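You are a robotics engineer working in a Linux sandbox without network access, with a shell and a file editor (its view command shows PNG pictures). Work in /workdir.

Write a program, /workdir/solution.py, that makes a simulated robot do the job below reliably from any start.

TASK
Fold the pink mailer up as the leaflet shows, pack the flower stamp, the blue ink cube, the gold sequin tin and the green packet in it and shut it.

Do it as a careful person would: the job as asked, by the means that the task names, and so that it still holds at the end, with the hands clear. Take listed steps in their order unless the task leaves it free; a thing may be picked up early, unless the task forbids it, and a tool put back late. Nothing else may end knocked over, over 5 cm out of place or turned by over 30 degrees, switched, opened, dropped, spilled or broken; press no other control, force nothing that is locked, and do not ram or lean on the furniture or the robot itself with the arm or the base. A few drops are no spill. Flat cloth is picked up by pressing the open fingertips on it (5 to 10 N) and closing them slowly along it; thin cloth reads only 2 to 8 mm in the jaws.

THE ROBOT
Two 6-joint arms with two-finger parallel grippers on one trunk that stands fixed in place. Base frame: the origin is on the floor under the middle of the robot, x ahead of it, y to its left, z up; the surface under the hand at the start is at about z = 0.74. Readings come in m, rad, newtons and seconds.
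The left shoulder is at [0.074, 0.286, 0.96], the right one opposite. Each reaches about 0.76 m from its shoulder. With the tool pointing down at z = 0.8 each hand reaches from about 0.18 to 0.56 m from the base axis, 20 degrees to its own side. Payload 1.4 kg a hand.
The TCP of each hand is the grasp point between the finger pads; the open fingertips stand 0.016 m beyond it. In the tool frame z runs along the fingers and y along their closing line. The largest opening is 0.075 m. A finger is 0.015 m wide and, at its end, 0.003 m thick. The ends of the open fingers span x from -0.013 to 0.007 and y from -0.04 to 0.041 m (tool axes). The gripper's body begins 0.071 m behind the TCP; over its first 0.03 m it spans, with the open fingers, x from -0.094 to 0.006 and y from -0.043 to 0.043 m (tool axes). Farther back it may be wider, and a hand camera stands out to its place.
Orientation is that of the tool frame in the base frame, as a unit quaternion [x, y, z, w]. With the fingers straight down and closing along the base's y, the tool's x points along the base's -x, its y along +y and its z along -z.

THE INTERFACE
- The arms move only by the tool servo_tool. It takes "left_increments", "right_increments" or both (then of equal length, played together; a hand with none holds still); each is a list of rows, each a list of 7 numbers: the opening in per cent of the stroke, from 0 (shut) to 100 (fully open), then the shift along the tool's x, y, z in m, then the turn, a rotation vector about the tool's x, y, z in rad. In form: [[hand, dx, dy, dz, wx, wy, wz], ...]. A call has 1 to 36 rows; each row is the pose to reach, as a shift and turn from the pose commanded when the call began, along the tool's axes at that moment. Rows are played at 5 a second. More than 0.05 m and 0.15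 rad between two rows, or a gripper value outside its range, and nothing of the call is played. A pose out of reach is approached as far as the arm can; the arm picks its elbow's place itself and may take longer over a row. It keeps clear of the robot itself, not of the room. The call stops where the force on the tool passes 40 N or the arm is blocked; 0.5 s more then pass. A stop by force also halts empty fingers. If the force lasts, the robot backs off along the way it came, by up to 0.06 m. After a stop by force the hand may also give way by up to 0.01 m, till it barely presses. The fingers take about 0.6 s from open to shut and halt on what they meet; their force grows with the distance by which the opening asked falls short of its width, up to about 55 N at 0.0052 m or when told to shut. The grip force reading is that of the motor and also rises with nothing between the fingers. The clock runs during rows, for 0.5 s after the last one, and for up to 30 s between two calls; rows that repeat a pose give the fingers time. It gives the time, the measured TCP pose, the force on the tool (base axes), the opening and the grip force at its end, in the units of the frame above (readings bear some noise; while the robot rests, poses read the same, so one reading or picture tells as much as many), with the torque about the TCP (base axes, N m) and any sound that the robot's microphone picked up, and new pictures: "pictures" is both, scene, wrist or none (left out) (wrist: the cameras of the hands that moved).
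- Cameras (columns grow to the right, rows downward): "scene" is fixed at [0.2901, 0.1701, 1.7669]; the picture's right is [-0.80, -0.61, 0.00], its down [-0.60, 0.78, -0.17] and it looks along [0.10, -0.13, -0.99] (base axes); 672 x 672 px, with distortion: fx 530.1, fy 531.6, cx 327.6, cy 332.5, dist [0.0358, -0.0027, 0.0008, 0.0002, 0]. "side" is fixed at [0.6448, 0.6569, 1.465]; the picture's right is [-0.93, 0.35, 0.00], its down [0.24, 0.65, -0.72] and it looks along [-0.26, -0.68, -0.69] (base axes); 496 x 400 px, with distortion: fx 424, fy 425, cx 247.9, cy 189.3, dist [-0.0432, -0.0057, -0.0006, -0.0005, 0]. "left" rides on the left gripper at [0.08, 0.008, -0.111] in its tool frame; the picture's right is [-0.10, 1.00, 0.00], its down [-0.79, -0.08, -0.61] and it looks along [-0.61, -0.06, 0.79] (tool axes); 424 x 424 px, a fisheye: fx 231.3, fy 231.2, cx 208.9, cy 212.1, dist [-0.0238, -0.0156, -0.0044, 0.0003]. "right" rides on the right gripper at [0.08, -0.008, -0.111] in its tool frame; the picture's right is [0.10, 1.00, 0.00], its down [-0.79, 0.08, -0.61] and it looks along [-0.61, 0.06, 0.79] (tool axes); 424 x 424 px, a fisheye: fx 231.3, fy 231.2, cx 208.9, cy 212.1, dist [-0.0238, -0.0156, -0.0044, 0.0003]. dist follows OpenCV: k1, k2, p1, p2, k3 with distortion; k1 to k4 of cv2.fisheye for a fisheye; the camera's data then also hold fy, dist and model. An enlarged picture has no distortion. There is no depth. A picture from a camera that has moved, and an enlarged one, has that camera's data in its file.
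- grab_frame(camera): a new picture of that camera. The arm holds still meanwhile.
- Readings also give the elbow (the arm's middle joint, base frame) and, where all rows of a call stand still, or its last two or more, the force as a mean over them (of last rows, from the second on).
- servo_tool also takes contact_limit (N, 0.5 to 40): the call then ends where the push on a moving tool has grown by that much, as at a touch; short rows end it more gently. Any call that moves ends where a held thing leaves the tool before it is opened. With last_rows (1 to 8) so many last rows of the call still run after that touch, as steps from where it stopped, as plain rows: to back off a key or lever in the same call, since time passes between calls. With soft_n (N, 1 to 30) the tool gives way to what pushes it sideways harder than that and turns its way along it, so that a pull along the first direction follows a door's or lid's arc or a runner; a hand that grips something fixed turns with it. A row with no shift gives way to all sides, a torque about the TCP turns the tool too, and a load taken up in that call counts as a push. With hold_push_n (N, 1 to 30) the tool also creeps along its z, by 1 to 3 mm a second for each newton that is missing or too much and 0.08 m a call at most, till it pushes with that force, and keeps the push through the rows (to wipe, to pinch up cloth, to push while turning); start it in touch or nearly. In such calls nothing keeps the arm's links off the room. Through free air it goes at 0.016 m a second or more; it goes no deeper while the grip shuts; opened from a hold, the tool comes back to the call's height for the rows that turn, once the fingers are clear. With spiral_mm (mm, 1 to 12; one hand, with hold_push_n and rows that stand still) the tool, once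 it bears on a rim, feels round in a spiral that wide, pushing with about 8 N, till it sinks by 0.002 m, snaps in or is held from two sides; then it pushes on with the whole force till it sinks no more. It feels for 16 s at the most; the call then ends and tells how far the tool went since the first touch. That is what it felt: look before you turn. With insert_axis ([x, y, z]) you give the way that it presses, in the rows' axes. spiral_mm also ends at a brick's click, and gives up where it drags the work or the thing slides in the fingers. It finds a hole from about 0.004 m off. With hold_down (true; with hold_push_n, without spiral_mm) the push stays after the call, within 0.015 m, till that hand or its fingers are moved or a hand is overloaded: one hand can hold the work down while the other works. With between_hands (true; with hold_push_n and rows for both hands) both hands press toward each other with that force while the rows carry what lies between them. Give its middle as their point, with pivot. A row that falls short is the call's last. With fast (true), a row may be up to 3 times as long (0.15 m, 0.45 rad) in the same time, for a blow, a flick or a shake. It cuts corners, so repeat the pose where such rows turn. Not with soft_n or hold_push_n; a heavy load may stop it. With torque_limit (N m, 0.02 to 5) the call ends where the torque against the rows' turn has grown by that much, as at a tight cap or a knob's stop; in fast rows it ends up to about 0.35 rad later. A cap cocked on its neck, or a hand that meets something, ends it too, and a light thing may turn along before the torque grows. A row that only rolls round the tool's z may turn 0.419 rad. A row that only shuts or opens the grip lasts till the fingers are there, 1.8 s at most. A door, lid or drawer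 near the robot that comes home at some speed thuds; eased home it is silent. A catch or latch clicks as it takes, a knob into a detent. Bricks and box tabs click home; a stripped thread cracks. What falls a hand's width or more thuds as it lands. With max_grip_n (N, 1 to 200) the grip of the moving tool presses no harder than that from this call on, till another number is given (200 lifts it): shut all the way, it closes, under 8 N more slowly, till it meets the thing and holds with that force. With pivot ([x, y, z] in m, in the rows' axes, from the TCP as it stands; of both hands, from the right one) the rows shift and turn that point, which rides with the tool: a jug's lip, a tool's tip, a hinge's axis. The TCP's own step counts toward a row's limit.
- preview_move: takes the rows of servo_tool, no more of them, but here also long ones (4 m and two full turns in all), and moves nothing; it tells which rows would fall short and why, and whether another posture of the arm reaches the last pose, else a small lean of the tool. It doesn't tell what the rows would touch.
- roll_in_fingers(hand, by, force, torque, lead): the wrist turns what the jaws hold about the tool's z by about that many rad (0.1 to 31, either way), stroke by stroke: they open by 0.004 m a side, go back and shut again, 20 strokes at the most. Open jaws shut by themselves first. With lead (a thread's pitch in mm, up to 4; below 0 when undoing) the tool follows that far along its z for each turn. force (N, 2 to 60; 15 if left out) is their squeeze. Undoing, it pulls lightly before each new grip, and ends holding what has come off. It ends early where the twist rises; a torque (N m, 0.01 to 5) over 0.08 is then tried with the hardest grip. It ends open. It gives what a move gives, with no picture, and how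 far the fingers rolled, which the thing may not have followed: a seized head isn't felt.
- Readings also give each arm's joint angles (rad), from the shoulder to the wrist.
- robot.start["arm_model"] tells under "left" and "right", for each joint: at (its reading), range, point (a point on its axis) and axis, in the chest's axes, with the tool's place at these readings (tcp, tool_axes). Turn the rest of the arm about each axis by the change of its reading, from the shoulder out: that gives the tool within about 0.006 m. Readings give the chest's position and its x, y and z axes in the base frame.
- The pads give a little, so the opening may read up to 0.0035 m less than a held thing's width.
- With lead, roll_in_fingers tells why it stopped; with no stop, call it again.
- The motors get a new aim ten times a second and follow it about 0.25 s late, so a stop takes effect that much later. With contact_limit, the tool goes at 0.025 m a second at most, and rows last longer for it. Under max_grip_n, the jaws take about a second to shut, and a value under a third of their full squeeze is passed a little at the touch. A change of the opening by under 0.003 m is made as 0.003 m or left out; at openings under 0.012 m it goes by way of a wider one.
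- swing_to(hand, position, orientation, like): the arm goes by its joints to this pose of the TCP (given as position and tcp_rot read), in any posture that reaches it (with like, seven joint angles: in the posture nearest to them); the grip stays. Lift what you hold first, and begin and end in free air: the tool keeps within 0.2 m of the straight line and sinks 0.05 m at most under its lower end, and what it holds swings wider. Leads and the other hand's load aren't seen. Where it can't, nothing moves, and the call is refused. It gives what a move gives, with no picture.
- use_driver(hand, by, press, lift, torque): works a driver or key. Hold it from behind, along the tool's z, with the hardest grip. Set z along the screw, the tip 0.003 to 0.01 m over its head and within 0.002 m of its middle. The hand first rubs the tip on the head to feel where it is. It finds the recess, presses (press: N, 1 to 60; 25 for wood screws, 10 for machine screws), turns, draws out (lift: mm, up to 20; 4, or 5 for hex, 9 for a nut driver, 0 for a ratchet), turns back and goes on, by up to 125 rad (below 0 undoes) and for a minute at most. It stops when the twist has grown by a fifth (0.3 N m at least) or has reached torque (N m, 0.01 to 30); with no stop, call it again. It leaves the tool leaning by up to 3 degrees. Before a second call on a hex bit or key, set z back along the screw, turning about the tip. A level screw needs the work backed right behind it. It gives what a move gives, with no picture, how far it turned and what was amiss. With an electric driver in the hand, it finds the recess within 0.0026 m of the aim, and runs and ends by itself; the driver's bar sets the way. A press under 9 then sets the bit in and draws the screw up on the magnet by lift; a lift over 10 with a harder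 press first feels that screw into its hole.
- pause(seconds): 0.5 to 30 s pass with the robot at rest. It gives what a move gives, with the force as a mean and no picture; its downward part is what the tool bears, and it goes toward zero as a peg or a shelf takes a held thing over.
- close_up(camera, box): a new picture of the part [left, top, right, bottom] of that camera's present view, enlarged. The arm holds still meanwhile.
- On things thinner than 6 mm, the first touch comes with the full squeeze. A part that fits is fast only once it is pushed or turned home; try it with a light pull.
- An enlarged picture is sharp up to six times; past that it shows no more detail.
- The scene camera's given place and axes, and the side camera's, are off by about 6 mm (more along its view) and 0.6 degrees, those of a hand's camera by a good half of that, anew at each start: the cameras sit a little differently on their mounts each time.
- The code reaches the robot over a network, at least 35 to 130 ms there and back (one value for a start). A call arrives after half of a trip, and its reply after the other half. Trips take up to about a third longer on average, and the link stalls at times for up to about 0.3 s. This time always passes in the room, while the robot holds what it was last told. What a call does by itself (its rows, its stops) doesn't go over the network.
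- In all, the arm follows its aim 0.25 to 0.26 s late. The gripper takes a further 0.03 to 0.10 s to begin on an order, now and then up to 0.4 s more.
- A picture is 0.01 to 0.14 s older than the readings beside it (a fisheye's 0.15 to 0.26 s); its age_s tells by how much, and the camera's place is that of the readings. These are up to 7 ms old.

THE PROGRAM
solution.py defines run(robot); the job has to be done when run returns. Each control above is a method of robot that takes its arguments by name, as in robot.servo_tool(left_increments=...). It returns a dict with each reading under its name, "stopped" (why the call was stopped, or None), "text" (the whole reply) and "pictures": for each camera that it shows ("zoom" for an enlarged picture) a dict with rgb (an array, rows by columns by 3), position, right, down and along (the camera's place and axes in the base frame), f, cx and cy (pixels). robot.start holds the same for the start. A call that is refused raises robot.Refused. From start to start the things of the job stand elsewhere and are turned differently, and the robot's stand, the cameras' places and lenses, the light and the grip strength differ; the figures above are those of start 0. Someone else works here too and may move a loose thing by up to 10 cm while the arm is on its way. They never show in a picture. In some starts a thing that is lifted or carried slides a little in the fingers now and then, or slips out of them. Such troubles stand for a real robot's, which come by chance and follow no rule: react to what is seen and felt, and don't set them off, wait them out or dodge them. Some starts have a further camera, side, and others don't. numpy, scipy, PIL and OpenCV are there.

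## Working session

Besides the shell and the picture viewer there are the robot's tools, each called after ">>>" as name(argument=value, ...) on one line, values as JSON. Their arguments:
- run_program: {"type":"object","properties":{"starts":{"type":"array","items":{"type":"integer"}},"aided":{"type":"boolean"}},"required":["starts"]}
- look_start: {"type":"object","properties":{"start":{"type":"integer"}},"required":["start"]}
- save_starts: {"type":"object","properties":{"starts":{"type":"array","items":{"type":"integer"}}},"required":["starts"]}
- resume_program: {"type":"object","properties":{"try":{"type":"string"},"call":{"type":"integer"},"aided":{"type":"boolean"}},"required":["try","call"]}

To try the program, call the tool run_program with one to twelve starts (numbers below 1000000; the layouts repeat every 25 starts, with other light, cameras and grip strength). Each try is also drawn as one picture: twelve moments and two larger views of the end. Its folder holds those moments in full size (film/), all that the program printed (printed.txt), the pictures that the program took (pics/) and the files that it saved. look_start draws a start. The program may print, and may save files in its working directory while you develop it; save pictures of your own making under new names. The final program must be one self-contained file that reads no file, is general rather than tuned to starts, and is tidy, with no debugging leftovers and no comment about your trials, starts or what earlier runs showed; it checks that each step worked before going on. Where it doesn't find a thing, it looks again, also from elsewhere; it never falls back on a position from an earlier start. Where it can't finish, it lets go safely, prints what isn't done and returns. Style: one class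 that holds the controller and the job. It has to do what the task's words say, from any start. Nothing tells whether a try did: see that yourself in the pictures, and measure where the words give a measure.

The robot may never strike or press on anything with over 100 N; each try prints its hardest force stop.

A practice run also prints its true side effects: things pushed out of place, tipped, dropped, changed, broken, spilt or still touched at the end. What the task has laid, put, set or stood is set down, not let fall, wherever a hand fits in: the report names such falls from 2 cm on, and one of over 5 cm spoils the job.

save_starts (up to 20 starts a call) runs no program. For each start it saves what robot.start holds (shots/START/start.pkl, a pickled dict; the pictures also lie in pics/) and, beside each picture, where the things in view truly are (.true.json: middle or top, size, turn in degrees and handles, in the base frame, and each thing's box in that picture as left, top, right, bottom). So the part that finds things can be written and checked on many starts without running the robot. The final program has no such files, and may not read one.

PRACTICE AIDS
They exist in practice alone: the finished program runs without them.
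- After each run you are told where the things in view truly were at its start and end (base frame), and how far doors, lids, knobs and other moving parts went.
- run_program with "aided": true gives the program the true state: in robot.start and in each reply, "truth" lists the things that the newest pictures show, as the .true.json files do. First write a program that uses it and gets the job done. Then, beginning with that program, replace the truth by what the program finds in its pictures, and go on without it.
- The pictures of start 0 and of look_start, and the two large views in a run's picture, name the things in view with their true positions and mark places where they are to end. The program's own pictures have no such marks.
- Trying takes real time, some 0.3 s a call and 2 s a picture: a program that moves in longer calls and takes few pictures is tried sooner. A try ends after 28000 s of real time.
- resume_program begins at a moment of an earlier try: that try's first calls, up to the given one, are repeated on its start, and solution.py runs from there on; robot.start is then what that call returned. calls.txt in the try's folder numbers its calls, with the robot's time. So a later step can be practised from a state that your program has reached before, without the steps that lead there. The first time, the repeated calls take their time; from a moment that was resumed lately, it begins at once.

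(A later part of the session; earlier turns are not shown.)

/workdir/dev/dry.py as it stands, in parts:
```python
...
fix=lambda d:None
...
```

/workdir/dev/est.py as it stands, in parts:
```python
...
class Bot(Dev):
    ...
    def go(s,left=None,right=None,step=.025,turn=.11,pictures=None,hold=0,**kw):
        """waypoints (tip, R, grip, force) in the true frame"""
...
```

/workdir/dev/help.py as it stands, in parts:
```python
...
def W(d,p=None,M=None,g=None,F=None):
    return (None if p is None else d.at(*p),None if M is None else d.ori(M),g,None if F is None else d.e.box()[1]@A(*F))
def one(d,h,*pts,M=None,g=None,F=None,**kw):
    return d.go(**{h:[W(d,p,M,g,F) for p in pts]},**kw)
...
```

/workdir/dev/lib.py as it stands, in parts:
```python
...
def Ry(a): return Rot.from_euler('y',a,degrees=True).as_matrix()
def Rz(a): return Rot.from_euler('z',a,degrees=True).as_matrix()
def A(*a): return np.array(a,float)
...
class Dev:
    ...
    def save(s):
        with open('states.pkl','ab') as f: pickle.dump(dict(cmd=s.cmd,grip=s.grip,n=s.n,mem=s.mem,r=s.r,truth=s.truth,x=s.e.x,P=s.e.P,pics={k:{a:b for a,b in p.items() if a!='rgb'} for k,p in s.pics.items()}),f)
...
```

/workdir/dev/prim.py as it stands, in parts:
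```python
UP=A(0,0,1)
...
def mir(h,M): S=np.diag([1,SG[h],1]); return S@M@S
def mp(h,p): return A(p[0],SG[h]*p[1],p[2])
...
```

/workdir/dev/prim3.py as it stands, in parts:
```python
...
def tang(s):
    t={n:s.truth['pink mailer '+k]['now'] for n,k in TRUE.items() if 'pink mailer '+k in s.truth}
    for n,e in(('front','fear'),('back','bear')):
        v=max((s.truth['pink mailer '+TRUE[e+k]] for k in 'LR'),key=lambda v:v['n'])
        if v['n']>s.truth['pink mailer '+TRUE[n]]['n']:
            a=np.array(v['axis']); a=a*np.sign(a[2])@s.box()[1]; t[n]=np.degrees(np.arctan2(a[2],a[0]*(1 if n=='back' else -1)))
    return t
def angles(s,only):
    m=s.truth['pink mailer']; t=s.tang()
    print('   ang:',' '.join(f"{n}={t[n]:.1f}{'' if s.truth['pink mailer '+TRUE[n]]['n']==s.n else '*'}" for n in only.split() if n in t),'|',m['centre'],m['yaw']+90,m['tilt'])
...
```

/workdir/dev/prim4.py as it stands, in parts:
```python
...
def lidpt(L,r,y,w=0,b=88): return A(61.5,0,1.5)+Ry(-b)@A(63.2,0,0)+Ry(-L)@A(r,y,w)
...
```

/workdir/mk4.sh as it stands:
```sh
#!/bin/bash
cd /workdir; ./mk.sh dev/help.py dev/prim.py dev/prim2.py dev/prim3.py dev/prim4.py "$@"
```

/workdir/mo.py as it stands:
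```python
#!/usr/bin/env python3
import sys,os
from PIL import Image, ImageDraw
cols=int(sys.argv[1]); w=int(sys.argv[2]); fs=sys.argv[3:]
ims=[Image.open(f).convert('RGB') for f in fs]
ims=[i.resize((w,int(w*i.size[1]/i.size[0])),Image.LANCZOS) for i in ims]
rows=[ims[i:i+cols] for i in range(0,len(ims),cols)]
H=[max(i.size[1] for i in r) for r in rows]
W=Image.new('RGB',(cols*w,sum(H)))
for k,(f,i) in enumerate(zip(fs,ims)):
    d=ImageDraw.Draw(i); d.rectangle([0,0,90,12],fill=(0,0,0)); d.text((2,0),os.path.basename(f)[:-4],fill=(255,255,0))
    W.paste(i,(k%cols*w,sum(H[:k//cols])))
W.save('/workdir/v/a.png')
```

>>> resume_program(try="077_start12", call=179, aided=true)

```text
start 12: the program ran to its end; ended at 455 s after 40 calls; force stops 0; side effects: swap box lid is still touched; swap box flap is still touched; picture: runs/078_start12/film.png
truly, at the start (base frame, m): pink mailer middle [0.445, 0.045, 0.741], turned -89.0 degrees; flower stamp middle [0.395, -0.292, 0.757], turned -95.0 degrees; pink mailer inside top [0.449, 0.045, 0.743], turned -89.0 degrees; blue ink cube middle [0.467, -0.305, 0.757], turned -109.0 degrees; gold sequin tin middle [0.54, -0.319, 0.757], turned -101.0 degrees; green packet middle [0.611, -0.332, 0.757], turned -97.0 degrees; pink mailer front wall middle [0.353, 0.043, 0.741], turned to 0.0 degrees (shut 90.0, open 0.0); pink mailer right front ear middle [0.357, -0.08, 0.741], turned to -0.0 degrees (shut 90.0, open 0.0); pink mailer left front ear middle [0.351, 0.165, 0.741], turned to -0.0 degrees (shut 90.0, open 0.0); pink mailer right outer wall middle [0.449, -0.085, 0.741], turned to 0.0 degrees (shut 90.0, open 0.0); pink mailer left outer wall middle [0.442, 0.175, 0.741], turned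 to 0.0 degrees (shut 90.0, open 0.0); swap goods board middle [0.503, -0.312, 0.744], turned -101.0 degrees; pink mailer right inner wall middle [0.45, -0.154, 0.741], turned to 0.0 degrees (shut 90.0, open 0.0); pink mailer right wall top middle [0.449, -0.12, 0.741], turned to 0.0 degrees (shut 90.0, open 0.0); pink mailer left wall top middle [0.441, 0.21, 0.741], turned to 0.0 degrees (shut 90.0, open 0.0); pink mailer left inner wall middle [0.441, 0.244, 0.741], turned to 0.0 degrees (shut 90.0, open 0.0)
truly, at the end (base frame, m): pink mailer middle [0.409, 0.124, 0.742], turned -81.0 degrees; flower stamp middle [0.395, -0.292, 0.757], turned -95.0 degrees; pink mailer inside top [0.413, 0.125, 0.744], turned -81.0 degrees; gold sequin tin middle [0.54, -0.319, 0.757], turned -101.0 degrees; green packet middle [0.611, -0.332, 0.757], turned -97.0 degrees; pink mailer tuck flap middle [0.453, 0.13, 0.952], turned to 0.5 degrees (shut 90.0, open 0.0); pink mailer left lid wing middle [0.426, 0.215, 0.864], turned to 88.7 degrees (shut 90.0, open 0.0); pink mailer lid middle [0.463, 0.132, 0.865], turned to 5.0 degrees (shut 90.0, open 0.0); pink mailer right lid wing middle [0.453, 0.043, 0.863], turned to 89.8 degrees (shut 90.0, open 0.0); pink mailer right wall top middle [0.424, 0.03, 0.805], turned to 79.7 degrees (shut 90.0, open 0.0); pink mailer left wall top middle [0.394, 0.218, 0.806], turned to 83.7 degrees (shut 90.0, open 0.0); pink mailer right outer wall middle [0.424, 0.027, 0.773], turned to 89.7 degrees (shut 90.0, open 0.0); pink mailer right inner wall middle [0.423, 0.034, 0.775], turned to 99.5 degrees (shut 90.0, open 0.0); pink mailer back wall middle [0.469, 0.134, 0.774], turned to 90.9 degrees (shut 90.0, open 0.0); pink mailer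 left inner wall middle [0.395, 0.214, 0.775], turned to 95.6 degrees (shut 90.0, open 0.0); pink mailer left outer wall middle [0.394, 0.221, 0.774], turned to 89.6 degrees (shut 90.0, open 0.0)
truly, parts that move: pink mailer front wall turns from 90 (shut) to 0 (open) degrees: 0 at the start, 0 to 90.2 on the way, 90.2 at the end; pink mailer right front ear turns from 90 (shut) to 0 (open) degrees: -0 at the start, -0 to 90 on the way, 89.6 at the end; pink mailer left front ear turns from 90 (shut) to 0 (open) degrees: -0 at the start, -0 to 89.8 on the way, 89.6 at the end; pink mailer right outer wall turns from 90 (shut) to 0 (open) degrees: 0 at the start, 0 to 90.4 on the way, 89.7 at the end; pink mailer left outer wall turns from 90 (shut) to 0 (open) degrees: 0 at the start, 0 to 90.4 on the way, 89.6 at the end; pink mailer right inner wall turns from 90 (shut) to 0 (open) degrees: 0 at the start, 0 to 110 on the way, 99.5 at the end; pink mailer right wall top turns from 90 (shut) to 0 (open) degrees: 0 at the start, 0 to 79.9 on the way, 79.7 at the end; pink mailer left wall top turns from 90 (shut) to 0 (open) degrees: 0 at the start, 0 to 97.8 on the way, 83.7 at the end
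=411.7 r tip=[ 78.1 -44.3 168. ] err=[-1.  -2.3  0.5] rot=0.3 F=[-0.8  0.4  0.2] gap=60.2
#201 t=415.1 r tip=[ 78.1 -44.1 169.3] err=[-1.  -2.1  1.8] rot=0.3 F=[-0.   0.4  1. ] gap=2.5
#202 t=416.3 r tip=[ 51.6 -43.6 170.1] err=[-1.2 -1.6  2. ] rot=0.9 F=[1.2 0.6 3.9] gap=2.5
   ang: back=90.9 lid=3.8 tuck=1.0 wingL=3.0 wingR=-0.3 | [0.401, 0.118, 0.742] 8.0 0
#203 t=417.2 l tip=[ 77.3 191.2 138.5] err=[ 0.9 -0.7 -1.9] rot=0.2 F=[ 1.8  0.  -0.4] gap=0.0
#204 t=418.4 l tip=[ 78.5 121.3 136.9] err=[ 2.1 -0.7 -3.5] rot=0.3 F=[ 1.2 -0.1 -0.9] gap=0.0
#205 t=420.6 l tip=[ 20.   94.9 131.3] err=[ 3.8  3.5 -2.8] rot=1.4 F=[ 2.4  3.  -0.3] gap=0.0
   ang: back=90.9 lid=4.0 tuck=0.8 wingL=83.1 wingR=-0.3 | [0.398, 0.117, 0.742] 10.0 0
#206 t=422.6 l tip=[ 38.8  52.6 137.2] err=[0.2 1.4 0.8] rot=0.5 F=[-0.9  0.9 -1. ] gap=0.0
   ang: back=90.9 lid=4.8 tuck=0.8 wingL=152.5 wingR=-0.3 | [0.406, 0.117, 0.742] 8.0 0
#208 t=430.4 l tip=[ 16.5 169.7 135.7] err=[-2.1 -1.9  1.4] rot=0.1 F=[-0.8 -0.4  0.2] gap=0.0
   ang: back=90.9 lid=5.0 tuck=0.7 wingL=88.8 wingR=-0.3 | [0.406, 0.117, 0.742] 8.0 0
#209 t=433.0 r tip=[  63.  -125.5  251.3] err=[-0.7 -1.6 -0.7] rot=0.2 F=[-1.5  0.  -0.5] gap=50.1
   ang: back=90.9 lid=-4.9 tuck=0.7 wingL=88.7 wingR=-0.3 | [0.404, 0.121, 0.741] 8.0 0
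#210 t=434.8 l tip=[ 62.9 121.9 256.7] err=[-0.8 -2.   0.6] rot=0.3 F=[-1.6  0.  -0.4] gap=59.9
#211 t=436.6 l tip=[ 63.7  41.8 168.3] err=[-0.  -0.2 -0.4] rot=0.4 F=[-0.1  0.3 -0.4] gap=59.9
#212 t=439.8 l tip=[ 63.2  42.3 166.9] err=[-0.5  0.3 -1.7] rot=0.3 F=[-1.8 -0.5 -0.1] gap=2.5
#213 t=440.5 l tip=[ 52.4  41.5 167.2] err=[-0.5 -0.5 -0.9] rot=0.5 F=[ 2.2 -0.4  0.5] gap=2.5
   ang: back=90.9 lid=3.8 tuck=0.6 wingL=88.7 wingR=-0.3 | [0.405, 0.122, 0.742] 9.0 0
#214 t=442.3 r tip=[  75.2 -193.5  139.4] err=[-1.2 -1.5 -1. ] rot=0.1 F=[ 2.5 -0.3 -0.7] gap=0.0
#215 t=443.5 r tip=[  77.  -124.3  140.5] err=[ 0.6 -2.3  0.1] rot=0.2 F=[-1.7  0.1  1.1] gap=0.0
#216 t=445.7 r tip=[ 22.  -95.6 132.8] err=[ 5.8 -4.2 -1.2] rot=1.6 F=[ 2.3 -1.9 -0.5] gap=0.0
   ang: back=90.9 lid=3.2 tuck=0.5 wingL=88.7 wingR=74.8 | [0.397, 0.122, 0.742] 7.0 0
#217 t=447.7 r tip=[ 40.4 -53.2 137.5] err=[ 1.8 -2.   1.1] rot=0.2 F=[-1.9 -1.6 -0.2] gap=0.0
   ang: back=90.9 lid=5.0 tuck=0.5 wingL=88.7 wingR=153.6 | [0.409, 0.124, 0.742] 9.0 0
#219 t=455.4 r tip=[  18.9 -172.5  132.8] err=[ 0.3 -0.9 -1.5] rot=0.4 F=[ 2.5  0.3 -0.4] gap=0.0
   ang: back=90.9 lid=5.0 tuck=0.5 wingL=88.7 wingR=89.8 | [0.409, 0.124, 0.742] 9.0 0
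```

```bash
cd /workdir; head -70 runs/078_start12/printed.txt; ls runs/078_start12/pics | tail
```

```text
#180 t=375.9 r tip=[-11.  -97.2  26.4] err=[-3.  -2.9 -3.6] rot=0.5 F=[-2.  -1.4  4.3] gap=8.4
#181 t=377.3 r tip=[-11.2 -97.1  26.2] err=[-3.2 -2.8 -2.8] rot=0.6 F=[-0.9 -1.7  7.6] gap=9.0
   ang: front=90.0* back=87.2* lid=-21.4* outerL=89.6 topL=80.3 innerL=99.0 topR=70.3 innerR=109.8 | [0.406, 0.116, 0.741] 6.0 0
#182 t=378.3 r tip=[-11.2 -98.2  24.4] err=[-3.2 -3.9  1.4] rot=0.7 F=[-3.6 -0.7 14.8] gap=9.0
   ang: front=90.2 back=87.2* lid=-21.4* outerL=89.6 topL=80.3 innerL=99.0 topR=76.0 innerR=104.3 | [0.406, 0.116, 0.741] 6.0 0
   >> 183 heard: click, click {'heard': 'click, click'}
#183 t=379.3 r tip=[-11.  -98.2  22. ] err=[-3.  -3.9  3. ] rot=1.0 F=[-3.2 -1.9 18.1] gap=9.2
   >> heard: click, click
   ang: front=90.2 back=87.2* lid=-21.4* outerL=89.6 topL=80.3 innerL=99.0 topR=79.9 innerR=100.4 | [0.406, 0.116, 0.741] 6.0 0
#184 t=380.5 r tip=[ -16.3 -101.4   16.3] err=[-8.2 -7.1 -7.7] rot=2.0 F=[-1.  -0.1  0.5] gap=30.2
#185 t=382.0 r tip=[ -18.  -100.8   88.5] err=[-10.   -6.  -11.5] rot=2.3 F=[-0.5 -0.9  0.4] gap=30.2
   ang: front=90.0* back=87.2* lid=-21.4* outerL=89.6 topL=80.3 innerL=99.0 topR=79.6 innerR=99.6 | [0.406, 0.116, 0.741] 6.0 0
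#186 t=382.8 r tip=[ -9.4 -95.6  97.9] err=[-1.4 -0.8 -2.1] rot=0.6 F=[-0.9  0.4 -0.5] gap=30.2
#187 t=383.6 l tip=[-8.2 95.5 99.4] err=[-0.2  0.7 -0.6] rot=0.6 F=[ 1.8 -0.3 -0.1] gap=30.2
#188 t=387.6 l tip=[-4.4 93.6 76. ] err=[ 0.6 -0.4  2. ] rot=0.1 F=[-1.2  1.1  0.7] gap=60.2
#189 t=389.2 l tip=[-7.2 93.6 65.4] err=[-2.2 -0.4 -0.6] rot=0.1 F=[ 1.2  1.3 10.6] gap=60.2
   ang: front=90.2 back=87.2* lid=-21.4* outerL=90.4 topL=80.3 innerL=98.9 topR=79.6 innerR=99.6 | [0.406, 0.116, 0.741] 6.0 0
#190 t=390.2 l tip=[-8.7 94.5 63.8] err=[-3.6  0.5 -2.2] rot=0.6 F=[ 0.2  1.9 19.8] gap=59.9
   ang: front=90.2 back=87.2* lid=-21.4* outerL=90.4 topL=83.7 innerL=95.6 topR=79.6 innerR=99.6 | [0.406, 0.116, 0.741] 6.0 0
#191 t=392.2 l tip=[ -6.4  92.5 124.5] err=[-1.4 -1.5 -1.5] rot=0.3 F=[-0.6  0.2 -0.9] gap=60.2
#192 t=396.2 r tip=[ -4.6 -95.8  74.8] err=[ 0.4 -1.8  0.8] rot=0.3 F=[ 0.1 -1.   0.5] gap=60.2
#193 t=397.8 r tip=[ -5.6 -96.1  64.1] err=[-0.6 -2.1 -1.9] rot=0.2 F=[ 0.9  0.7 11.4] gap=60.2
   ang: front=90.2 back=89.2 lid=-21.4* outerL=89.6 topL=83.8 innerL=95.6 topR=79.6 innerR=99.6 | [0.406, 0.116, 0.741] 6.0 0
#194 t=398.8 r tip=[ -7.1 -97.5  62.1] err=[-2.1 -3.5 -3.9] rot=0.7 F=[ 3.1 -1.4 21.9] gap=59.9
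   ang: front=90.2 back=89.2* lid=-21.4* outerL=89.6 topL=83.8 innerL=95.6 topR=79.7 innerR=99.6 | [0.406, 0.116, 0.741] 6.0 0
#195 t=401.8 l tip=[113.   72.1 132.3] err=[ 3.1  2.1 -0.7] rot=0.6 F=[2.1 2.7 1.3] gap=0.0
#196 t=403.1 l tip=[ 56.6  71.4 145.8] err=[22.2  1.4  6.5] rot=5.9 F=[7.6 8.1 7.5] gap=0.0
   ang: back=91.0 lid=2.9 tuck=5.6 wingL=8.8 wingR=-0.3 | [0.4, 0.117, 0.743] 9.0 1
#197 t=405.4 l tip=[ 88.  188.3 140.1] err=[ 0.5 -1.7 -1.6] rot=0.1 F=[-1.4 -0.4 -0.3] gap=0.0
   ang: back=90.9 lid=-9.3 tuck=5.6* wingL=3.0 wingR=-0.3 | [0.4, 0.117, 0.741] 9.0 0
#198 t=407.4 r tip=[ -7.1 -93.9 125.4] err=[-2.1  0.1 -0.6] rot=0.1 F=[-0.9 -0.7 -0.5] gap=60.2
   gave way 23.2
#199 t=409.7 r tip=[  90.2 -126.6  254.2] err=[-0.2 -1.9  0.5] rot=0.4 F=[-1.8 -1.1  0.2] gap=60.2
   gave way 1.9
#200 t=411.7 r tip=[ 78.1 -44.3 168. ] err=[-1.  -2.3  0.5] rot=0.3 F=[-0.8  0.4  0.2] gap=60.2
#201 t=415.1 r tip=[ 78.1 -44.1 169.3] err=[-1.  -2.1  1.8] rot=0.3 F=[-0.   0.4  1. ] gap=2.5
#202 t=416.3 r tip=[ 51.6 -43.6 170.1] err=[-1.2 -1.6  2. ] rot=0.9 F=[1.2 0.6 3.9] gap=2.5
   ang: back=90.9 lid=3.8 tuck=1.0 wingL=3.0 wingR=-0.3 | [0.401, 0.118, 0.742] 8.0 0
#203 t=417.2 l tip=[ 77.3 191.2 138.5] err=[ 0.9 -0.7 -1.9] rot=0.2 F=[ 1.8  0.  -0.4] gap=0.0
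#204 t=418.4 l tip=[ 78.5 121.3 136.9] err=[ 2.1 -0.7 -3.5] rot=0.3 F=[ 1.2 -0.1 -0.9] gap=0.0
#205 t=420.6 l tip=[ 20.   94.9 131.3] err=[ 3.8  3.5 -2.8] rot=1.4 F=[ 2.4  3.  -0.3] gap=0.0
   ang: back=90.9 lid=4.0 tuck=0.8 wingL=83.1 wingR=-0.3 | [0.398, 0.117, 0.742] 10.0 0
#206 t=422.6 l tip=[ 38.8  52.6 137.2] err=[0.2 1.4 0.8] rot=0.5 F=[-0.9  0.9 -1. ] gap=0.0
   ang: back=90.9 lid=4.8 tuck=0.8 wingL=152.5 wingR=-0.3 | [0.406, 0.117, 0.742] 8.0 0
#208 t=430.4 l tip=[ 16.5 169.7 135.7] err=[-2.1 -1.9  1.4] rot=0.1 F=[-0.8 -0.4  0.2] gap=0.0
   ang: back=90.9 lid=5.0 tuck=0.7 wingL=88.8 wingR=-0.3 | [0.406, 0.117, 0.742] 8.0 0
#209 t=433.0 r tip=[  63.  -125.5  251.3] err=[-0.7 -1.6 -0.7] rot=0.2 F=[-1.5  0.  -0.5] gap=50.1
   ang: back=90.9 lid=-4.9 tuck=0.7 wingL=88.7 wingR=-0.3 | [0.404, 0.121, 0.741] 8.0 0
#210 t=434.8 l tip=[ 62.9 121.9 256.7] err=[-0.8 -2.   0.6] rot=0.3 F=[-1.6  0.  -0.4] gap=59.9
#211 t=436.6 l tip=[ 63.7  41.8 168.3] err=[-0.  -0.2 -0.4] rot=0.4 F=[-0.1  0.3 -0.4] gap=59.9
#212 t=439.8 l tip=[ 63.2  42.3 166.9] err=[-0.5  0.3 -1.7] rot=0.3 F=[-1.8 -0.5 -0.1] gap=2.5
#213 t=440.5 l tip=[ 52.4  41.5 167.2] err=[-0.5 -0.5 -0.9] rot=0.5 F=[ 2.2 -0.4  0.5] gap=2.5
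   ang: back=90.9 lid=3.8 tuck=0.6 wingL=88.7 wingR=-0.3 | [0.405, 0.122, 0.742] 9.0 0
#214 t=442.3 r tip=[  75.2 -193.5  139.4] err=[-1.2 -1.5 -1. ] rot=0.1 F=[ 2.5 -0.3 -0.7] gap=0.0
#215 t=443.5 r tip=[  77.  -124.3  140.5] err=[ 0.6 -2.3  0.1] rot=0.2 F=[-1.7  0.1  1.1] gap=0.0
#216 t=445.7 r tip=[ 22.  -95.6 132.8] err=[ 5.8 -4.2 -1.2] rot=1.6 F=[ 2.3 -1.9 -0.5] gap=0.0
   ang: back=90.9 lid=3.2 tuck=0.5 wingL=88.7 wingR=74.8 | [0.397, 0.122, 0.742] 7.0 0
#217 t=447.7 r tip=[ 40.4 -53.2 137.5] err=[ 1.8 -2.   1.1] rot=0.2 F=[-1.9 -1.6 -0.2] gap=0.0
   ang: back=90.9 lid=5.0 tuck=0.5 wingL=88.7 wingR=153.6 | [0.409, 0.124, 0.742] 9.0 0
#219 t=455.4 r tip=[  18.9 -172.5  132.8] err=[ 0.3 -0.9 -1.5] rot=0.4 F=[ 2.5  0.3 -0.4] gap=0.0
   ang: back=90.9 lid=5.0 tuck=0.5 wingL=88.7 wingR=89.8 | [0.409, 0.124, 0.742] 9.0 0
260_left.json
260_left.png
263_right.json
263_right.png
264_right.json
264_right.png
266_right.json
266_right.png
266_scene.json
266_scene.png
```

View /workdir/runs/078_start12/film.png

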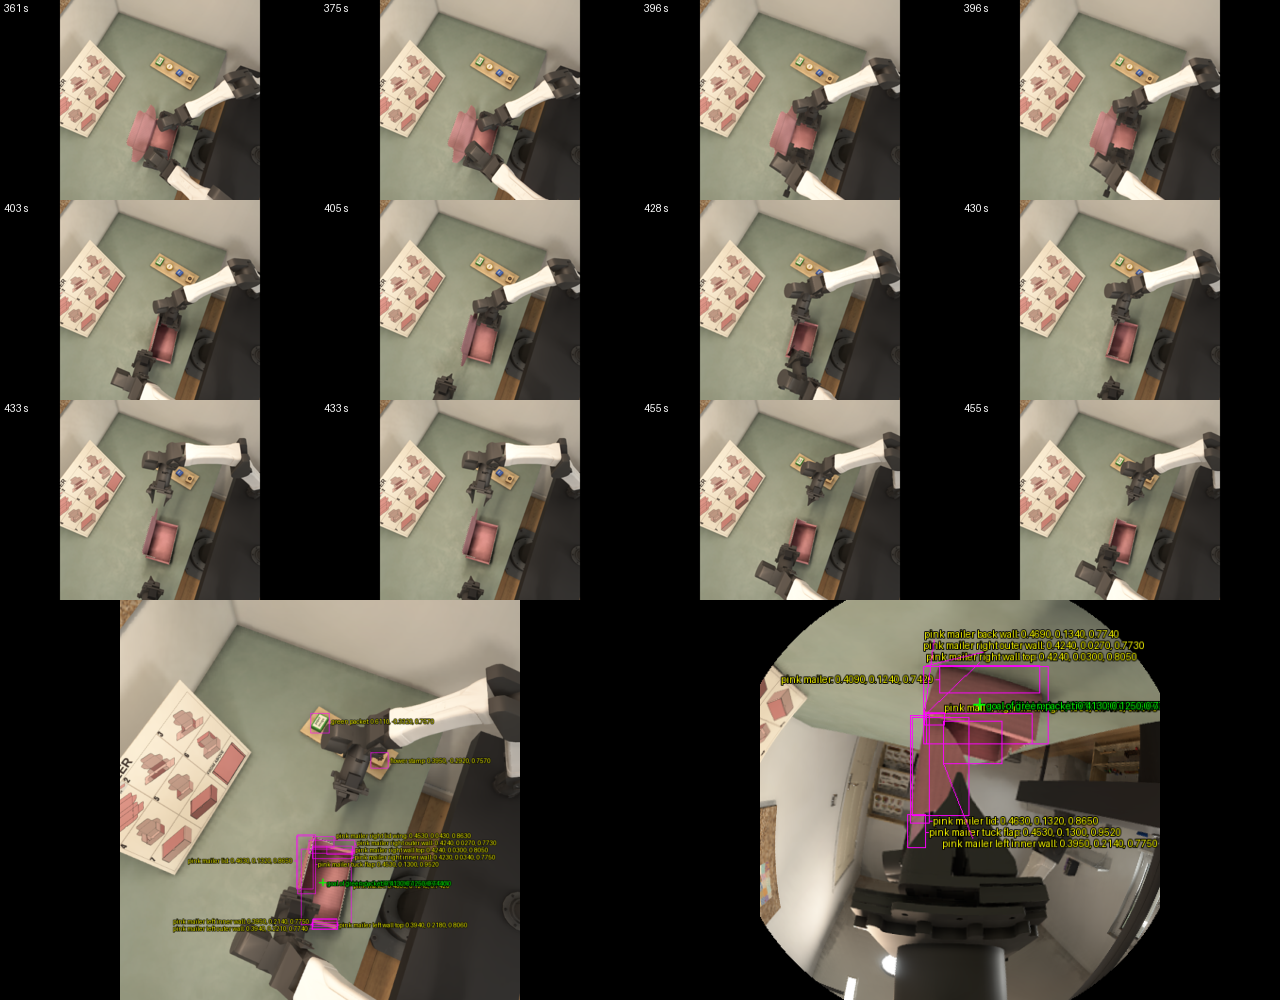

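```bash
cd /workdir; cat > dev/prim5.py <<'E'
def stand(d,h,O,N=18,x=-5,lean=55,gap=60,y=96):
    d.off[h]=A(.006,0,.016); M=mir(h,Rz(-90)@Ry(-lean))
    one(d,h,mp(h,(x,y+30,110)),mp(h,(x,y,76)),M=M,g=gap/.75)
    F=N*.4; d.go(**{h:[W(d,mp(h,(x,y,66))),W(d,F=(0,0,-F))]},step=.005,hold=1,pictures='wrist'); d.angles(O)
    for k in range(4):
        f=d.F(h)[2]
        if f>N-3: break
        F+=min(8,(N-f)*.6); d.go(**{h:[W(d,F=(0,0,-F))]},pictures='wrist'); d.angles(O)
def tuckpt(L,t,w,y,n=0): return lidpt(L,119.1,y,b=90.5)+Ry(-L-t)@A(w,0,n)
def prefold(d,h,O,L=88,top=108,lean=50):
    def w(t,gap,out=0):
        M=Ry(90-L-t)@Rz(-90)@Ry(-lean); return W(d,mp(h,tuckpt(L,t,32,52)+M@UP*out),mir(h,M),gap/.75)
    d.go(**{h:[w(0,30)]},hold=1); d.go(**{h:[w(0,0)]},hold=4,max_grip_n=40,pictures='wrist'); d.angles(O)
    for lo,hi in((0,50),(50,85),(85,top)):
        d.go(**{h:[w(t,0) for t in np.linspace(lo,hi,6)[1:]]},pictures='wrist',hold=1); d.angles(O)
    d.go(**{h:[w(t,0) for t in np.linspace(top,52,6)[1:]]},pictures='wrist'); d.angles(O)
    d.go(**{h:[w(52,20),w(52,20),w(52,20),w(52,20,70)]},pictures='both',max_grip_n=200); d.angles(O)
def steer(d,h,O,y=30,w0=42):
    t=d.tang(); L0,t0=t['back']+t['lid'],t['tuck']; d.off[h]=A(.006,0,.016); d.mem['L0']=L0,t0
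    def w(L,t,up=0,F=1):
        a=L+t-180; pitch=np.interp(a,(-40,30,95),(8,15,52)); rel=np.radians(pitch-a)
        p=tuckpt(L,t,w0,y,-1.5-up) if rel>0 else tuckpt(L,t,w0-11*(1-np.cos(rel)),y,-1.5-up+11*np.sin(rel))
        N=.0026*max(t-t0,0)/((w0-11*(rel<0))/1000); T=(.0028*(.45*(L-90)+7)-N*((w0-11*(rel<0))/1000+.119*np.cos(np.radians(t))))/(.119*np.sin(np.radians(t)))
        return W(d,mp(h,p),mir(h,Ry(-pitch)),0,F*Ry(-L-t)@A(T,0,N))
    d.go(**{h:[w(L0,t0,50,0)]}); d.go(**{h:[w(L0,t0,4,0)]},pictures='wrist'); d.angles(O)
    way=[(L0,t0),(112,t0+8),(132,75),(143,95),(147,114),(155,114),(161,113)]
    for a,b in zip(way,way[1:]):
        d.go(**{h:[w(*p) for p in np.linspace(a,b,5)[1:]]},step=.01,pictures='both' if b[0]>145 else 'wrist'); d.angles(O)
    d.go(**{h:[w(161,100,0,.5),w(161,100,15,0)]},step=.006,pictures='both'); d.angles(O)
E
cat > mk5.sh <<'E'
#!/bin/bash
cd /workdir; ./mk4.sh dev/prim5.py "$@"
E
chmod +x mk5.sh
cat > dev/e57.py <<'E'
def run(robot):
    d=Bot(robot,('078_start12',219)); O='back lid tuck wingL wingR'; fix(d)
    stand(d,'right',O); fix(d)
    d.go(left=[W(d,g=40)],hold=2,max_grip_n=200)
    prefold(d,'left',O); fix(d)
    steer(d,'left',O)
    d.save()
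E
./mk5.sh dev/e57.py; cat dev/dry.py; python3 dev/dry.py
```

```text
"""dry run: IK only"""
import sys,io,os
os.chdir('/tmp')
src=open('/workdir/solution.py').read(); exec(src)
class Fake:
    start={}
    def __getattr__(s,n): return lambda **k: dict(stopped=None,text='',pictures={'zoom':None})
def _move(s,left=None,right=None,**k):
    for h,w in(('left',left),('right',right)):
        if w:
            p,R,g=w[-1]; s.cmd[h]=(p,R); s.r[h+'_position']=p; s.r[h+'_tcp_rot']=Rot.from_matrix(R).as_quat(); s.r[h+'_joint angles']=np.insert(s.q[h],2,0)
    s.n+=1; s.last=dict(stopped=None,text=''); return s.last
_init=Dev.__init__
def init(s,robot,state=None):
    with open(f'/workdir/runs/{state[0]}/states.pkl','rb') as f: robot.start=pickle.load(f)['r']
    _init(s,robot,state)
Dev.__init__=init; Dev.move=_move; Dev.save=lambda s:None; Dev.angles=lambda *a,**k:None; Dev.zoom=lambda *a,**k:None
import collections
Dev.tang=lambda s:collections.defaultdict(lambda:60.)
fix=lambda d:None
see=lambda *a,**k:None
look=lambda *a,**k:None
Bot.tell=lambda s,h: print(s.n,h,np.round(laim(s,h)),np.round(s.q[h],2)) if len(sys.argv)>1 else None
run(Fake()); print('dry ok')
   gave way 3.0
   gave way 20.7
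   gave way 12.4
dry ok
```

```bash
cd /workdir; sed -i 's/collections.defaultdict(lambda:60.)/collections.defaultdict(lambda:60.,back=90,lid=0)/' dev/dry.py; python3 dev/dry.py v
```

```text
220 right [ -5. -96.  76.] [ 0.5   0.66  1.75  0.27  0.67 -1.03]
221 right [ -5. -96.  66.] [ 0.5   0.68  1.76  0.24  0.67 -1.03]
222 right [ -5. -96.  66.] [ 0.5   0.68  1.76  0.24  0.67 -1.03]
223 right [ -5. -96.  66.] [ 0.5   0.68  1.76  0.24  0.67 -1.03]
224 right [ -5. -96.  66.] [ 0.5   0.68  1.76  0.24  0.67 -1.03]
225 right [ -5. -96.  66.] [ 0.5   0.68  1.76  0.24  0.67 -1.03]
226 left [ 53.  42. 168.] [ 0.05  0.29  1.9   0.59  0.7  -1.23]
227 left [ 66.  52. 216.] [ 0.04  0.4   1.49  1.06  0.76 -1.27]
228 left [ 66.  52. 216.] [ 0.04  0.4   1.49  1.06  0.76 -1.27]
229 left [ 41.  52. 205.] [ 0.14 -0.18  2.54 -0.24  0.97 -1.3 ]
   gave way 3.0
230 left [ 33.  52. 188.] [ 0.19  0.28  2.93 -1.51  1.07 -1.51]
   gave way 20.7
231 left [ 34.  52. 175.] [ 0.11  0.39  2.9  -1.51  0.9  -1.87]
   gave way 12.4
232 left [ 41.  52. 204.] [ 0.14 -0.18  2.58 -0.3   0.97 -1.31]
233 left [  6. 106. 233.] [-0.07 -0.45  2.59  0.07  0.8  -1.48]
234 left [ 50.  30. 249.] [0.35 0.65 0.84 1.5  1.7  0.52]
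235 left [ 27.  30. 210.] [0.38 0.5  1.23 1.26 1.7  0.54]
236 left [-26.  30. 177.] [0.46 0.28 1.66 1.   1.74 0.62]
237 left [-58.  30. 138.] [0.53 0.19 1.94 0.79 1.78 0.69]
238 left [-61.  30. 105.] [0.66 0.06 2.28 0.38 2.   0.76]
239 left [-53.  30.  92.] [0.75 0.04 2.48 0.05 2.19 0.76]
240 left [-56.  30.  76.] [ 0.8   0.08  2.57 -0.13  2.27  0.77]
241 left [-58.  30.  64.] [ 0.83  0.14  2.62 -0.26  2.32  0.77]
242 left [-81.  30.  68.] [ 0.83  0.07  2.57 -0.01  2.23  0.85]
dry ok
```

```bash
cd /workdir; python3 - <<'E'
import re
s=open('dev/prim5.py').read()
s=s.replace("def prefold(d,h,O,L=88,top=108,lean=50):","def prefold(d,h,O,L=80,top=96,lean=52):").replace("((0,50),(50,85),(85,top))","((0,50),(50,top))").replace("np.linspace(top,52,6)","np.linspace(top,44,6)").replace("w(52,20),w(52,20),w(52,20),w(52,20,70)","w(44,20),w(44,20),w(44,20),w(44,20,70)")
s=s.replace("    def w(t,gap,out=0):\n        M=","    def w(t,gap,out=0):\n        L=np.interp(t,(0,60),(90,L1)); M=").replace("prefold(d,h,O,L=80","prefold(d,h,O,L1=80")
open('dev/prim5.py','w').write(s)
E
./mk5.sh dev/e57.py; python3 dev/dry.py v | sed -n 7,16p
```

```text
226 left [ 53.  42. 168.] [ 0.05  0.29  1.9   0.59  0.7  -1.23]
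227 left [ 61.  52. 216.] [ 0.03  0.35  1.58  0.99  0.73 -1.27]
228 left [ 61.  52. 216.] [ 0.03  0.35  1.58  0.99  0.73 -1.27]
229 left [ 57.  52. 206.] [ 0.09 -0.08  2.39 -0.08  0.88 -1.31]
   gave way 4.7
230 left [ 50.  52. 184.] [ 0.14  0.35  2.86 -1.51  0.98 -1.56]
231 left [ 57.  52. 208.] [ 0.08 -0.06  2.3   0.06  0.86 -1.29]
232 left [ 31. 107. 243.] [-0.11 -0.22  2.25  0.42  0.73 -1.5 ]
233 left [ 50.  30. 249.] [0.35 0.65 0.84 1.5  1.7  0.52]
234 left [ 27.  30. 210.] [0.38 0.5  1.23 1.26 1.7  0.54]
```

>>> resume_program(try="078_start12", call=219, aided=true)

```text
start 12: the program crashed; ended at 494 s after 20 calls; force stops 0; side effects: swap box flap is still touched; swap box right side is still touched; swap box right roll is still touched; picture: runs/079_start12/film.png
truly, at the start (base frame, m): pink mailer middle [0.445, 0.045, 0.741], turned -89.0 degrees; flower stamp middle [0.395, -0.292, 0.757], turned -95.0 degrees; pink mailer inside top [0.449, 0.045, 0.743], turned -89.0 degrees; blue ink cube middle [0.467, -0.305, 0.757], turned -109.0 degrees; gold sequin tin middle [0.54, -0.319, 0.757], turned -101.0 degrees; green packet middle [0.611, -0.332, 0.757], turned -97.0 degrees; pink mailer front wall middle [0.353, 0.043, 0.741], turned to 0.0 degrees (shut 90.0, open 0.0); pink mailer right front ear middle [0.357, -0.08, 0.741], turned to -0.0 degrees (shut 90.0, open 0.0); pink mailer left front ear middle [0.351, 0.165, 0.741], turned to -0.0 degrees (shut 90.0, open 0.0); pink mailer right outer wall middle [0.449, -0.085, 0.741], turned to 0.0 degrees (shut 90.0, open 0.0); pink mailer left outer wall middle [0.442, 0.175, 0.741], turned to 0.0 degrees (shut 90.0, open 0.0); swap goods board middle [0.503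, -0.312, 0.744], turned -101.0 degrees; pink mailer right inner wall middle [0.45, -0.154, 0.741], turned to 0.0 degrees (shut 90.0, open 0.0); pink mailer right wall top middle [0.449, -0.12, 0.741], turned to 0.0 degrees (shut 90.0, open 0.0); pink mailer left wall top middle [0.441, 0.21, 0.741], turned to 0.0 degrees (shut 90.0, open 0.0); pink mailer left inner wall middle [0.441, 0.244, 0.741], turned to 0.0 degrees (shut 90.0, open 0.0)
truly, at the end (base frame, m): pink mailer middle [0.425, 0.132, 0.741], turned -90.0 degrees; flower stamp middle [0.395, -0.292, 0.757], turned -95.0 degrees; blue ink cube middle [0.467, -0.305, 0.757], turned -109.0 degrees; gold sequin tin middle [0.54, -0.319, 0.757], turned -101.0 degrees; green packet middle [0.611, -0.332, 0.757], turned -97.0 degrees; pink mailer right wall top middle [0.425, 0.037, 0.805], turned to 79.8 degrees (shut 90.0, open 0.0); pink mailer right lid wing middle [0.42, 0.045, 0.805], turned to 89.7 degrees (shut 90.0, open 0.0); pink mailer tuck flap middle [0.355, 0.132, 0.829], turned to 67.4 degrees (shut 90.0, open 0.0); pink mailer right outer wall middle [0.425, 0.034, 0.773], turned to 89.7 degrees (shut 90.0, open 0.0); pink mailer right inner wall middle [0.425, 0.041, 0.775], turned to 99.4 degrees (shut 90.0, open 0.0); pink mailer front wall middle [0.364, 0.132, 0.773], turned to 90.1 degrees (shut 90.0, open 0.0); pink mailer lid middle [0.43, 0.132, 0.827], turned to 67.2 degrees (shut 90.0, open 0.0); pink mailer left lid wing middle [0.42, 0.22, 0.805], turned to 88.6 degrees (shut 90.0, open 0.0); pink mailer left wall top middle [0.425, 0.227, 0.805], turned to 83.7 degrees (shut 90.0, open 0.0); pink mailer left inner wall middle [0.425, 0.223, 0.774], turned to 95.6 degrees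 (shut 90.0, open 0.0); pink mailer back wall middle [0.486, 0.132, 0.773], turned to 91.0 degrees (shut 90.0, open 0.0)
truly, parts that move: pink mailer front wall turns from 90 (shut) to 0 (open) degrees: 0 at the start, 0 to 90.2 on the way, 90.1 at the end; pink mailer right front ear turns from 90 (shut) to 0 (open) degrees: -0 at the start, -0 to 90.5 on the way, 90.5 at the end; pink mailer left front ear turns from 90 (shut) to 0 (open) degrees: -0 at the start, -0 to 90 on the way, 89.6 at the end; pink mailer right outer wall turns from 90 (shut) to 0 (open) degrees: 0 at the start, 0 to 90.4 on the way, 89.7 at the end; pink mailer left outer wall turns from 90 (shut) to 0 (open) degrees: 0 at the start, 0 to 90.4 on the way, 89.6 at the end; pink mailer right inner wall turns from 90 (shut) to 0 (open) degrees: 0 at the start, 0 to 110 on the way, 99.4 at the end; pink mailer right wall top turns from 90 (shut) to 0 (open) degrees: 0 at the start, 0 to 79.9 on the way, 79.8 at the end; pink mailer left wall top turns from 90 (shut) to 0 (open) degrees: 0 at the start, 0 to 83.8 on the way, 83.7 at the end
 106.6 240.6] err=[-1.4 -0.6 -2.5] rot=0.4 F=[-0.1  0.1 -0.3] gap=20.2
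   ang: back=89.4 lid=-6.4 tuck=44.3 wingL=88.6 wingR=89.8 | [0.408, 0.125, 0.741] 9.0 0
   gave way 5.1
#231 t=480.2 l tip=[ 90.9  30.1 248.1] err=[0.  0.1 0.7] rot=0.4 F=[-1.6  0.2 -0.2] gap=0.0
#232 t=481.3 l tip=[ 54.2  30.8 220.3] err=[-0.2  0.8  0.7] rot=0.2 F=[ 2.4 -0.9  0.7] gap=0.0
   ang: back=89.4 lid=-6.4 tuck=44.3 wingL=88.6 wingR=89.7 | [0.408, 0.125, 0.741] 9.0 0
#233 t=484.3 l tip=[-22.3  30.3 187.7] err=[ 1.4  0.3 -0.2] rot=0.4 F=[1.9 0.4 1. ] gap=0.0
   ang: back=91.1 lid=21.3 tuck=51.4 wingL=88.6 wingR=89.7 | [0.408, 0.125, 0.741] 9.0 0
#234 t=486.5 l tip=[-56.5  31.2 137.2] err=[ 1.2  1.2 -0.5] rot=0.2 F=[-1.3  0.4  3.4] gap=0.0
   ang: back=91.2 lid=41.5 tuck=75.3 wingL=88.6 wingR=89.7 | [0.408, 0.125, 0.741] 9.0 0
#235 t=487.9 l tip=[-61.5  32.3 106.2] err=[-0.2  2.3  1. ] rot=0.7 F=[-2.6  0.4  3.1] gap=0.0
   ang: back=91.2* lid=54.0 tuck=91.7 wingL=88.6 wingR=89.7 | [0.408, 0.125, 0.741] 9.0 0
#236 t=489.3 l tip=[-47.   38.7  95.8] err=[6.2 8.7 4.3] rot=3.0 F=[-2.9  2.5  2.9] gap=0.0
   ang: back=91.2* lid=57.7 tuck=90.2 wingL=88.6 wingR=89.7 | [0.422, 0.131, 0.741] 2.0 0
#237 t=490.7 l tip=[-49.6  39.   80.9] err=[6.7 9.  5.1] rot=3.4 F=[-3.7  2.5  1.9] gap=0.0
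   ang: back=91.2* lid=64.8 tuck=90.1 wingL=88.6 wingR=89.7 | [0.422, 0.131, 0.741] 2.0 0
#238 t=492.1 l tip=[-48.9  35.9  71.4] err=[9.  5.8 7.5] rot=3.3 F=[-2.5  2.3  1. ] gap=0.0
   ang: back=91.2* lid=67.5 tuck=88.8 wingL=88.6 wingR=89.7 | [0.425, 0.132, 0.741] 0.0 0
Traceback (most recent call last):
  File "solution.py", line 1039, in run
    steer(d,'left',O)
    ~~~~~^^^^^^^^^^^^
  File "solution.py", line 1033, in steer
    d.go(**{h:[w(161,100,0,.5),w(161,100,15,0)]},step=.006,pictures='both'); d.angles(O)
    ~~~~^^^^^^^^^^^^^^^^^^^^^^^^^^^^^^^^^^^^^^^^^^^^^^^^^^^^^^^^^^^^^^^^^^^
  File "solution.py", line 376, in go
    if 'out of reach' in r['text']: raise RuntimeError([l for l in r['text'].split('\n') if 'reach' in l])
                                    ^^^^^^^^^^^^^^^^^^^^^^^^^^^^^^^^^^^^^^^^^^^^^^^^^^^^^^^^^^^^^^^^^^^^^^
RuntimeError: ["left hand out of reach, approached as far as the arm can: row 5 (row 5: the arm would meet the robot's body; short by 0.004 m and 0.0 rad)"]
```

```bash
cd /workdir; head -24 runs/079_start12/printed.txt; ls runs/079_start12/pics | tail -22; python3 mo.py 3 420 $(ls runs/079_start12/pics/*.png | tail -9)
```

```text
#220 t=457.1 r tip=[ -6.4 -95.4  76.3] err=[-1.4  0.6  0.3] rot=0.3 F=[ 0.6 -0.2 -0. ] gap=59.6
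#221 t=458.7 r tip=[ -7.2 -96.7  64.2] err=[-2.2 -0.7 -1.8] rot=0.3 F=[ 0.9 -0.5  9.5] gap=59.6
   ang: back=90.9 lid=5.0 tuck=0.5 wingL=88.7 wingR=89.8 | [0.409, 0.124, 0.742] 9.0 0
#222 t=459.7 r tip=[ -9.7 -95.9  62. ] err=[-4.7  0.2 -4. ] rot=0.8 F=[-0.1 -0.7 14.2] gap=59.6
   ang: back=90.9 lid=5.0 tuck=0.5 wingL=88.7 wingR=89.8 | [0.409, 0.124, 0.742] 9.0 0
#223 t=460.4 r tip=[-11.3 -97.1  60.4] err=[-6.3 -1.1 -5.6] rot=0.7 F=[ 1.6 -2.3 19.2] gap=59.4
   ang: back=90.9 lid=5.0 tuck=0.5 wingL=88.7 wingR=89.8 | [0.409, 0.124, 0.742] 9.0 0
#224 t=461.8 l tip=[ 49.2  39.6 166.7] err=[ 1.   0.8 -1.4] rot=0.6 F=[ 0.9 -0.1 -0.9] gap=30.5
#225 t=463.2 l tip=[ 60.4  50.6 217.2] err=[-0.5 -1.4  1.4] rot=0.3 F=[-1.  -0.1 -0.3] gap=30.5
#226 t=465.6 l tip=[ 61.   49.8 216.9] err=[ 0.  -2.2  1.1] rot=0.5 F=[-1.7 -1.   0.3] gap=2.2
   ang: back=90.9 lid=-0.7 tuck=0.1 wingL=88.6 wingR=89.8 | [0.408, 0.125, 0.742] 9.0 0
#227 t=468.4 l tip=[ 54.9  49.2 207.8] err=[-2.  -2.8  1.3] rot=1.2 F=[-0.5  1.4  2.7] gap=2.2
   ang: back=89.6 lid=-6.8 tuck=47.8 wingL=88.6 wingR=89.8 | [0.408, 0.125, 0.742] 9.0 0
   gave way 4.6
#228 t=471.2 l tip=[ 49.1  50.5 188.5] err=[-0.6 -1.5  4.2] rot=1.6 F=[-1.3  0.1  3.2] gap=2.5
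   ang: back=89.3 lid=-8.8 tuck=91.7 wingL=88.6 wingR=89.8 | [0.408, 0.125, 0.742] 9.0 0
#229 t=473.8 l tip=[ 56.8  49.8 210.5] err=[-0.3 -2.2  2. ] rot=0.5 F=[-1.7  0.7 -0.4] gap=2.2
   ang: back=89.4 lid=-6.4 tuck=44.2 wingL=88.6 wingR=89.8 | [0.408, 0.125, 0.742] 9.0 1
#230 t=475.8 l tip=[ 29.9 106.6 240.6] err=[-1.4 -0.6 -2.5] rot=0.4 F=[-0.1  0.1 -0.3] gap=20.2
   ang: back=89.4 lid=-6.4 tuck=44.3 wingL=88.6 wingR=89.8 | [0.408, 0.125, 0.741] 9.0 0
   gave way 5.1
#231 t=480.2 l tip=[ 90.9  30.1 248.1] err=[0.  0.1 0.7] rot=0.4 F=[-1.6  0.2 -0.2] gap=0.0
#232 t=481.3 l tip=[ 54.2  30.8 220.3] err=[-0.2  0.8  0.7] rot=0.2 F=[ 2.4 -0.9  0.7] gap=0.0
   ang: back=89.4 lid=-6.4 tuck=44.3 wingL=88.6 wingR=89.7 | [0.408, 0.125, 0.741] 9.0 0
283_left.json
283_left.png
284_left.json
284_left.png
285_left.json
285_left.png
286_left.json
286_left.png
286_scene.json
286_scene.png
287_left.json
287_left.png
287_scene.json
287_scene.png
288_left.json
288_left.png
288_scene.json
288_scene.png
289_left.json
289_left.png
289_scene.json
289_scene.png
```

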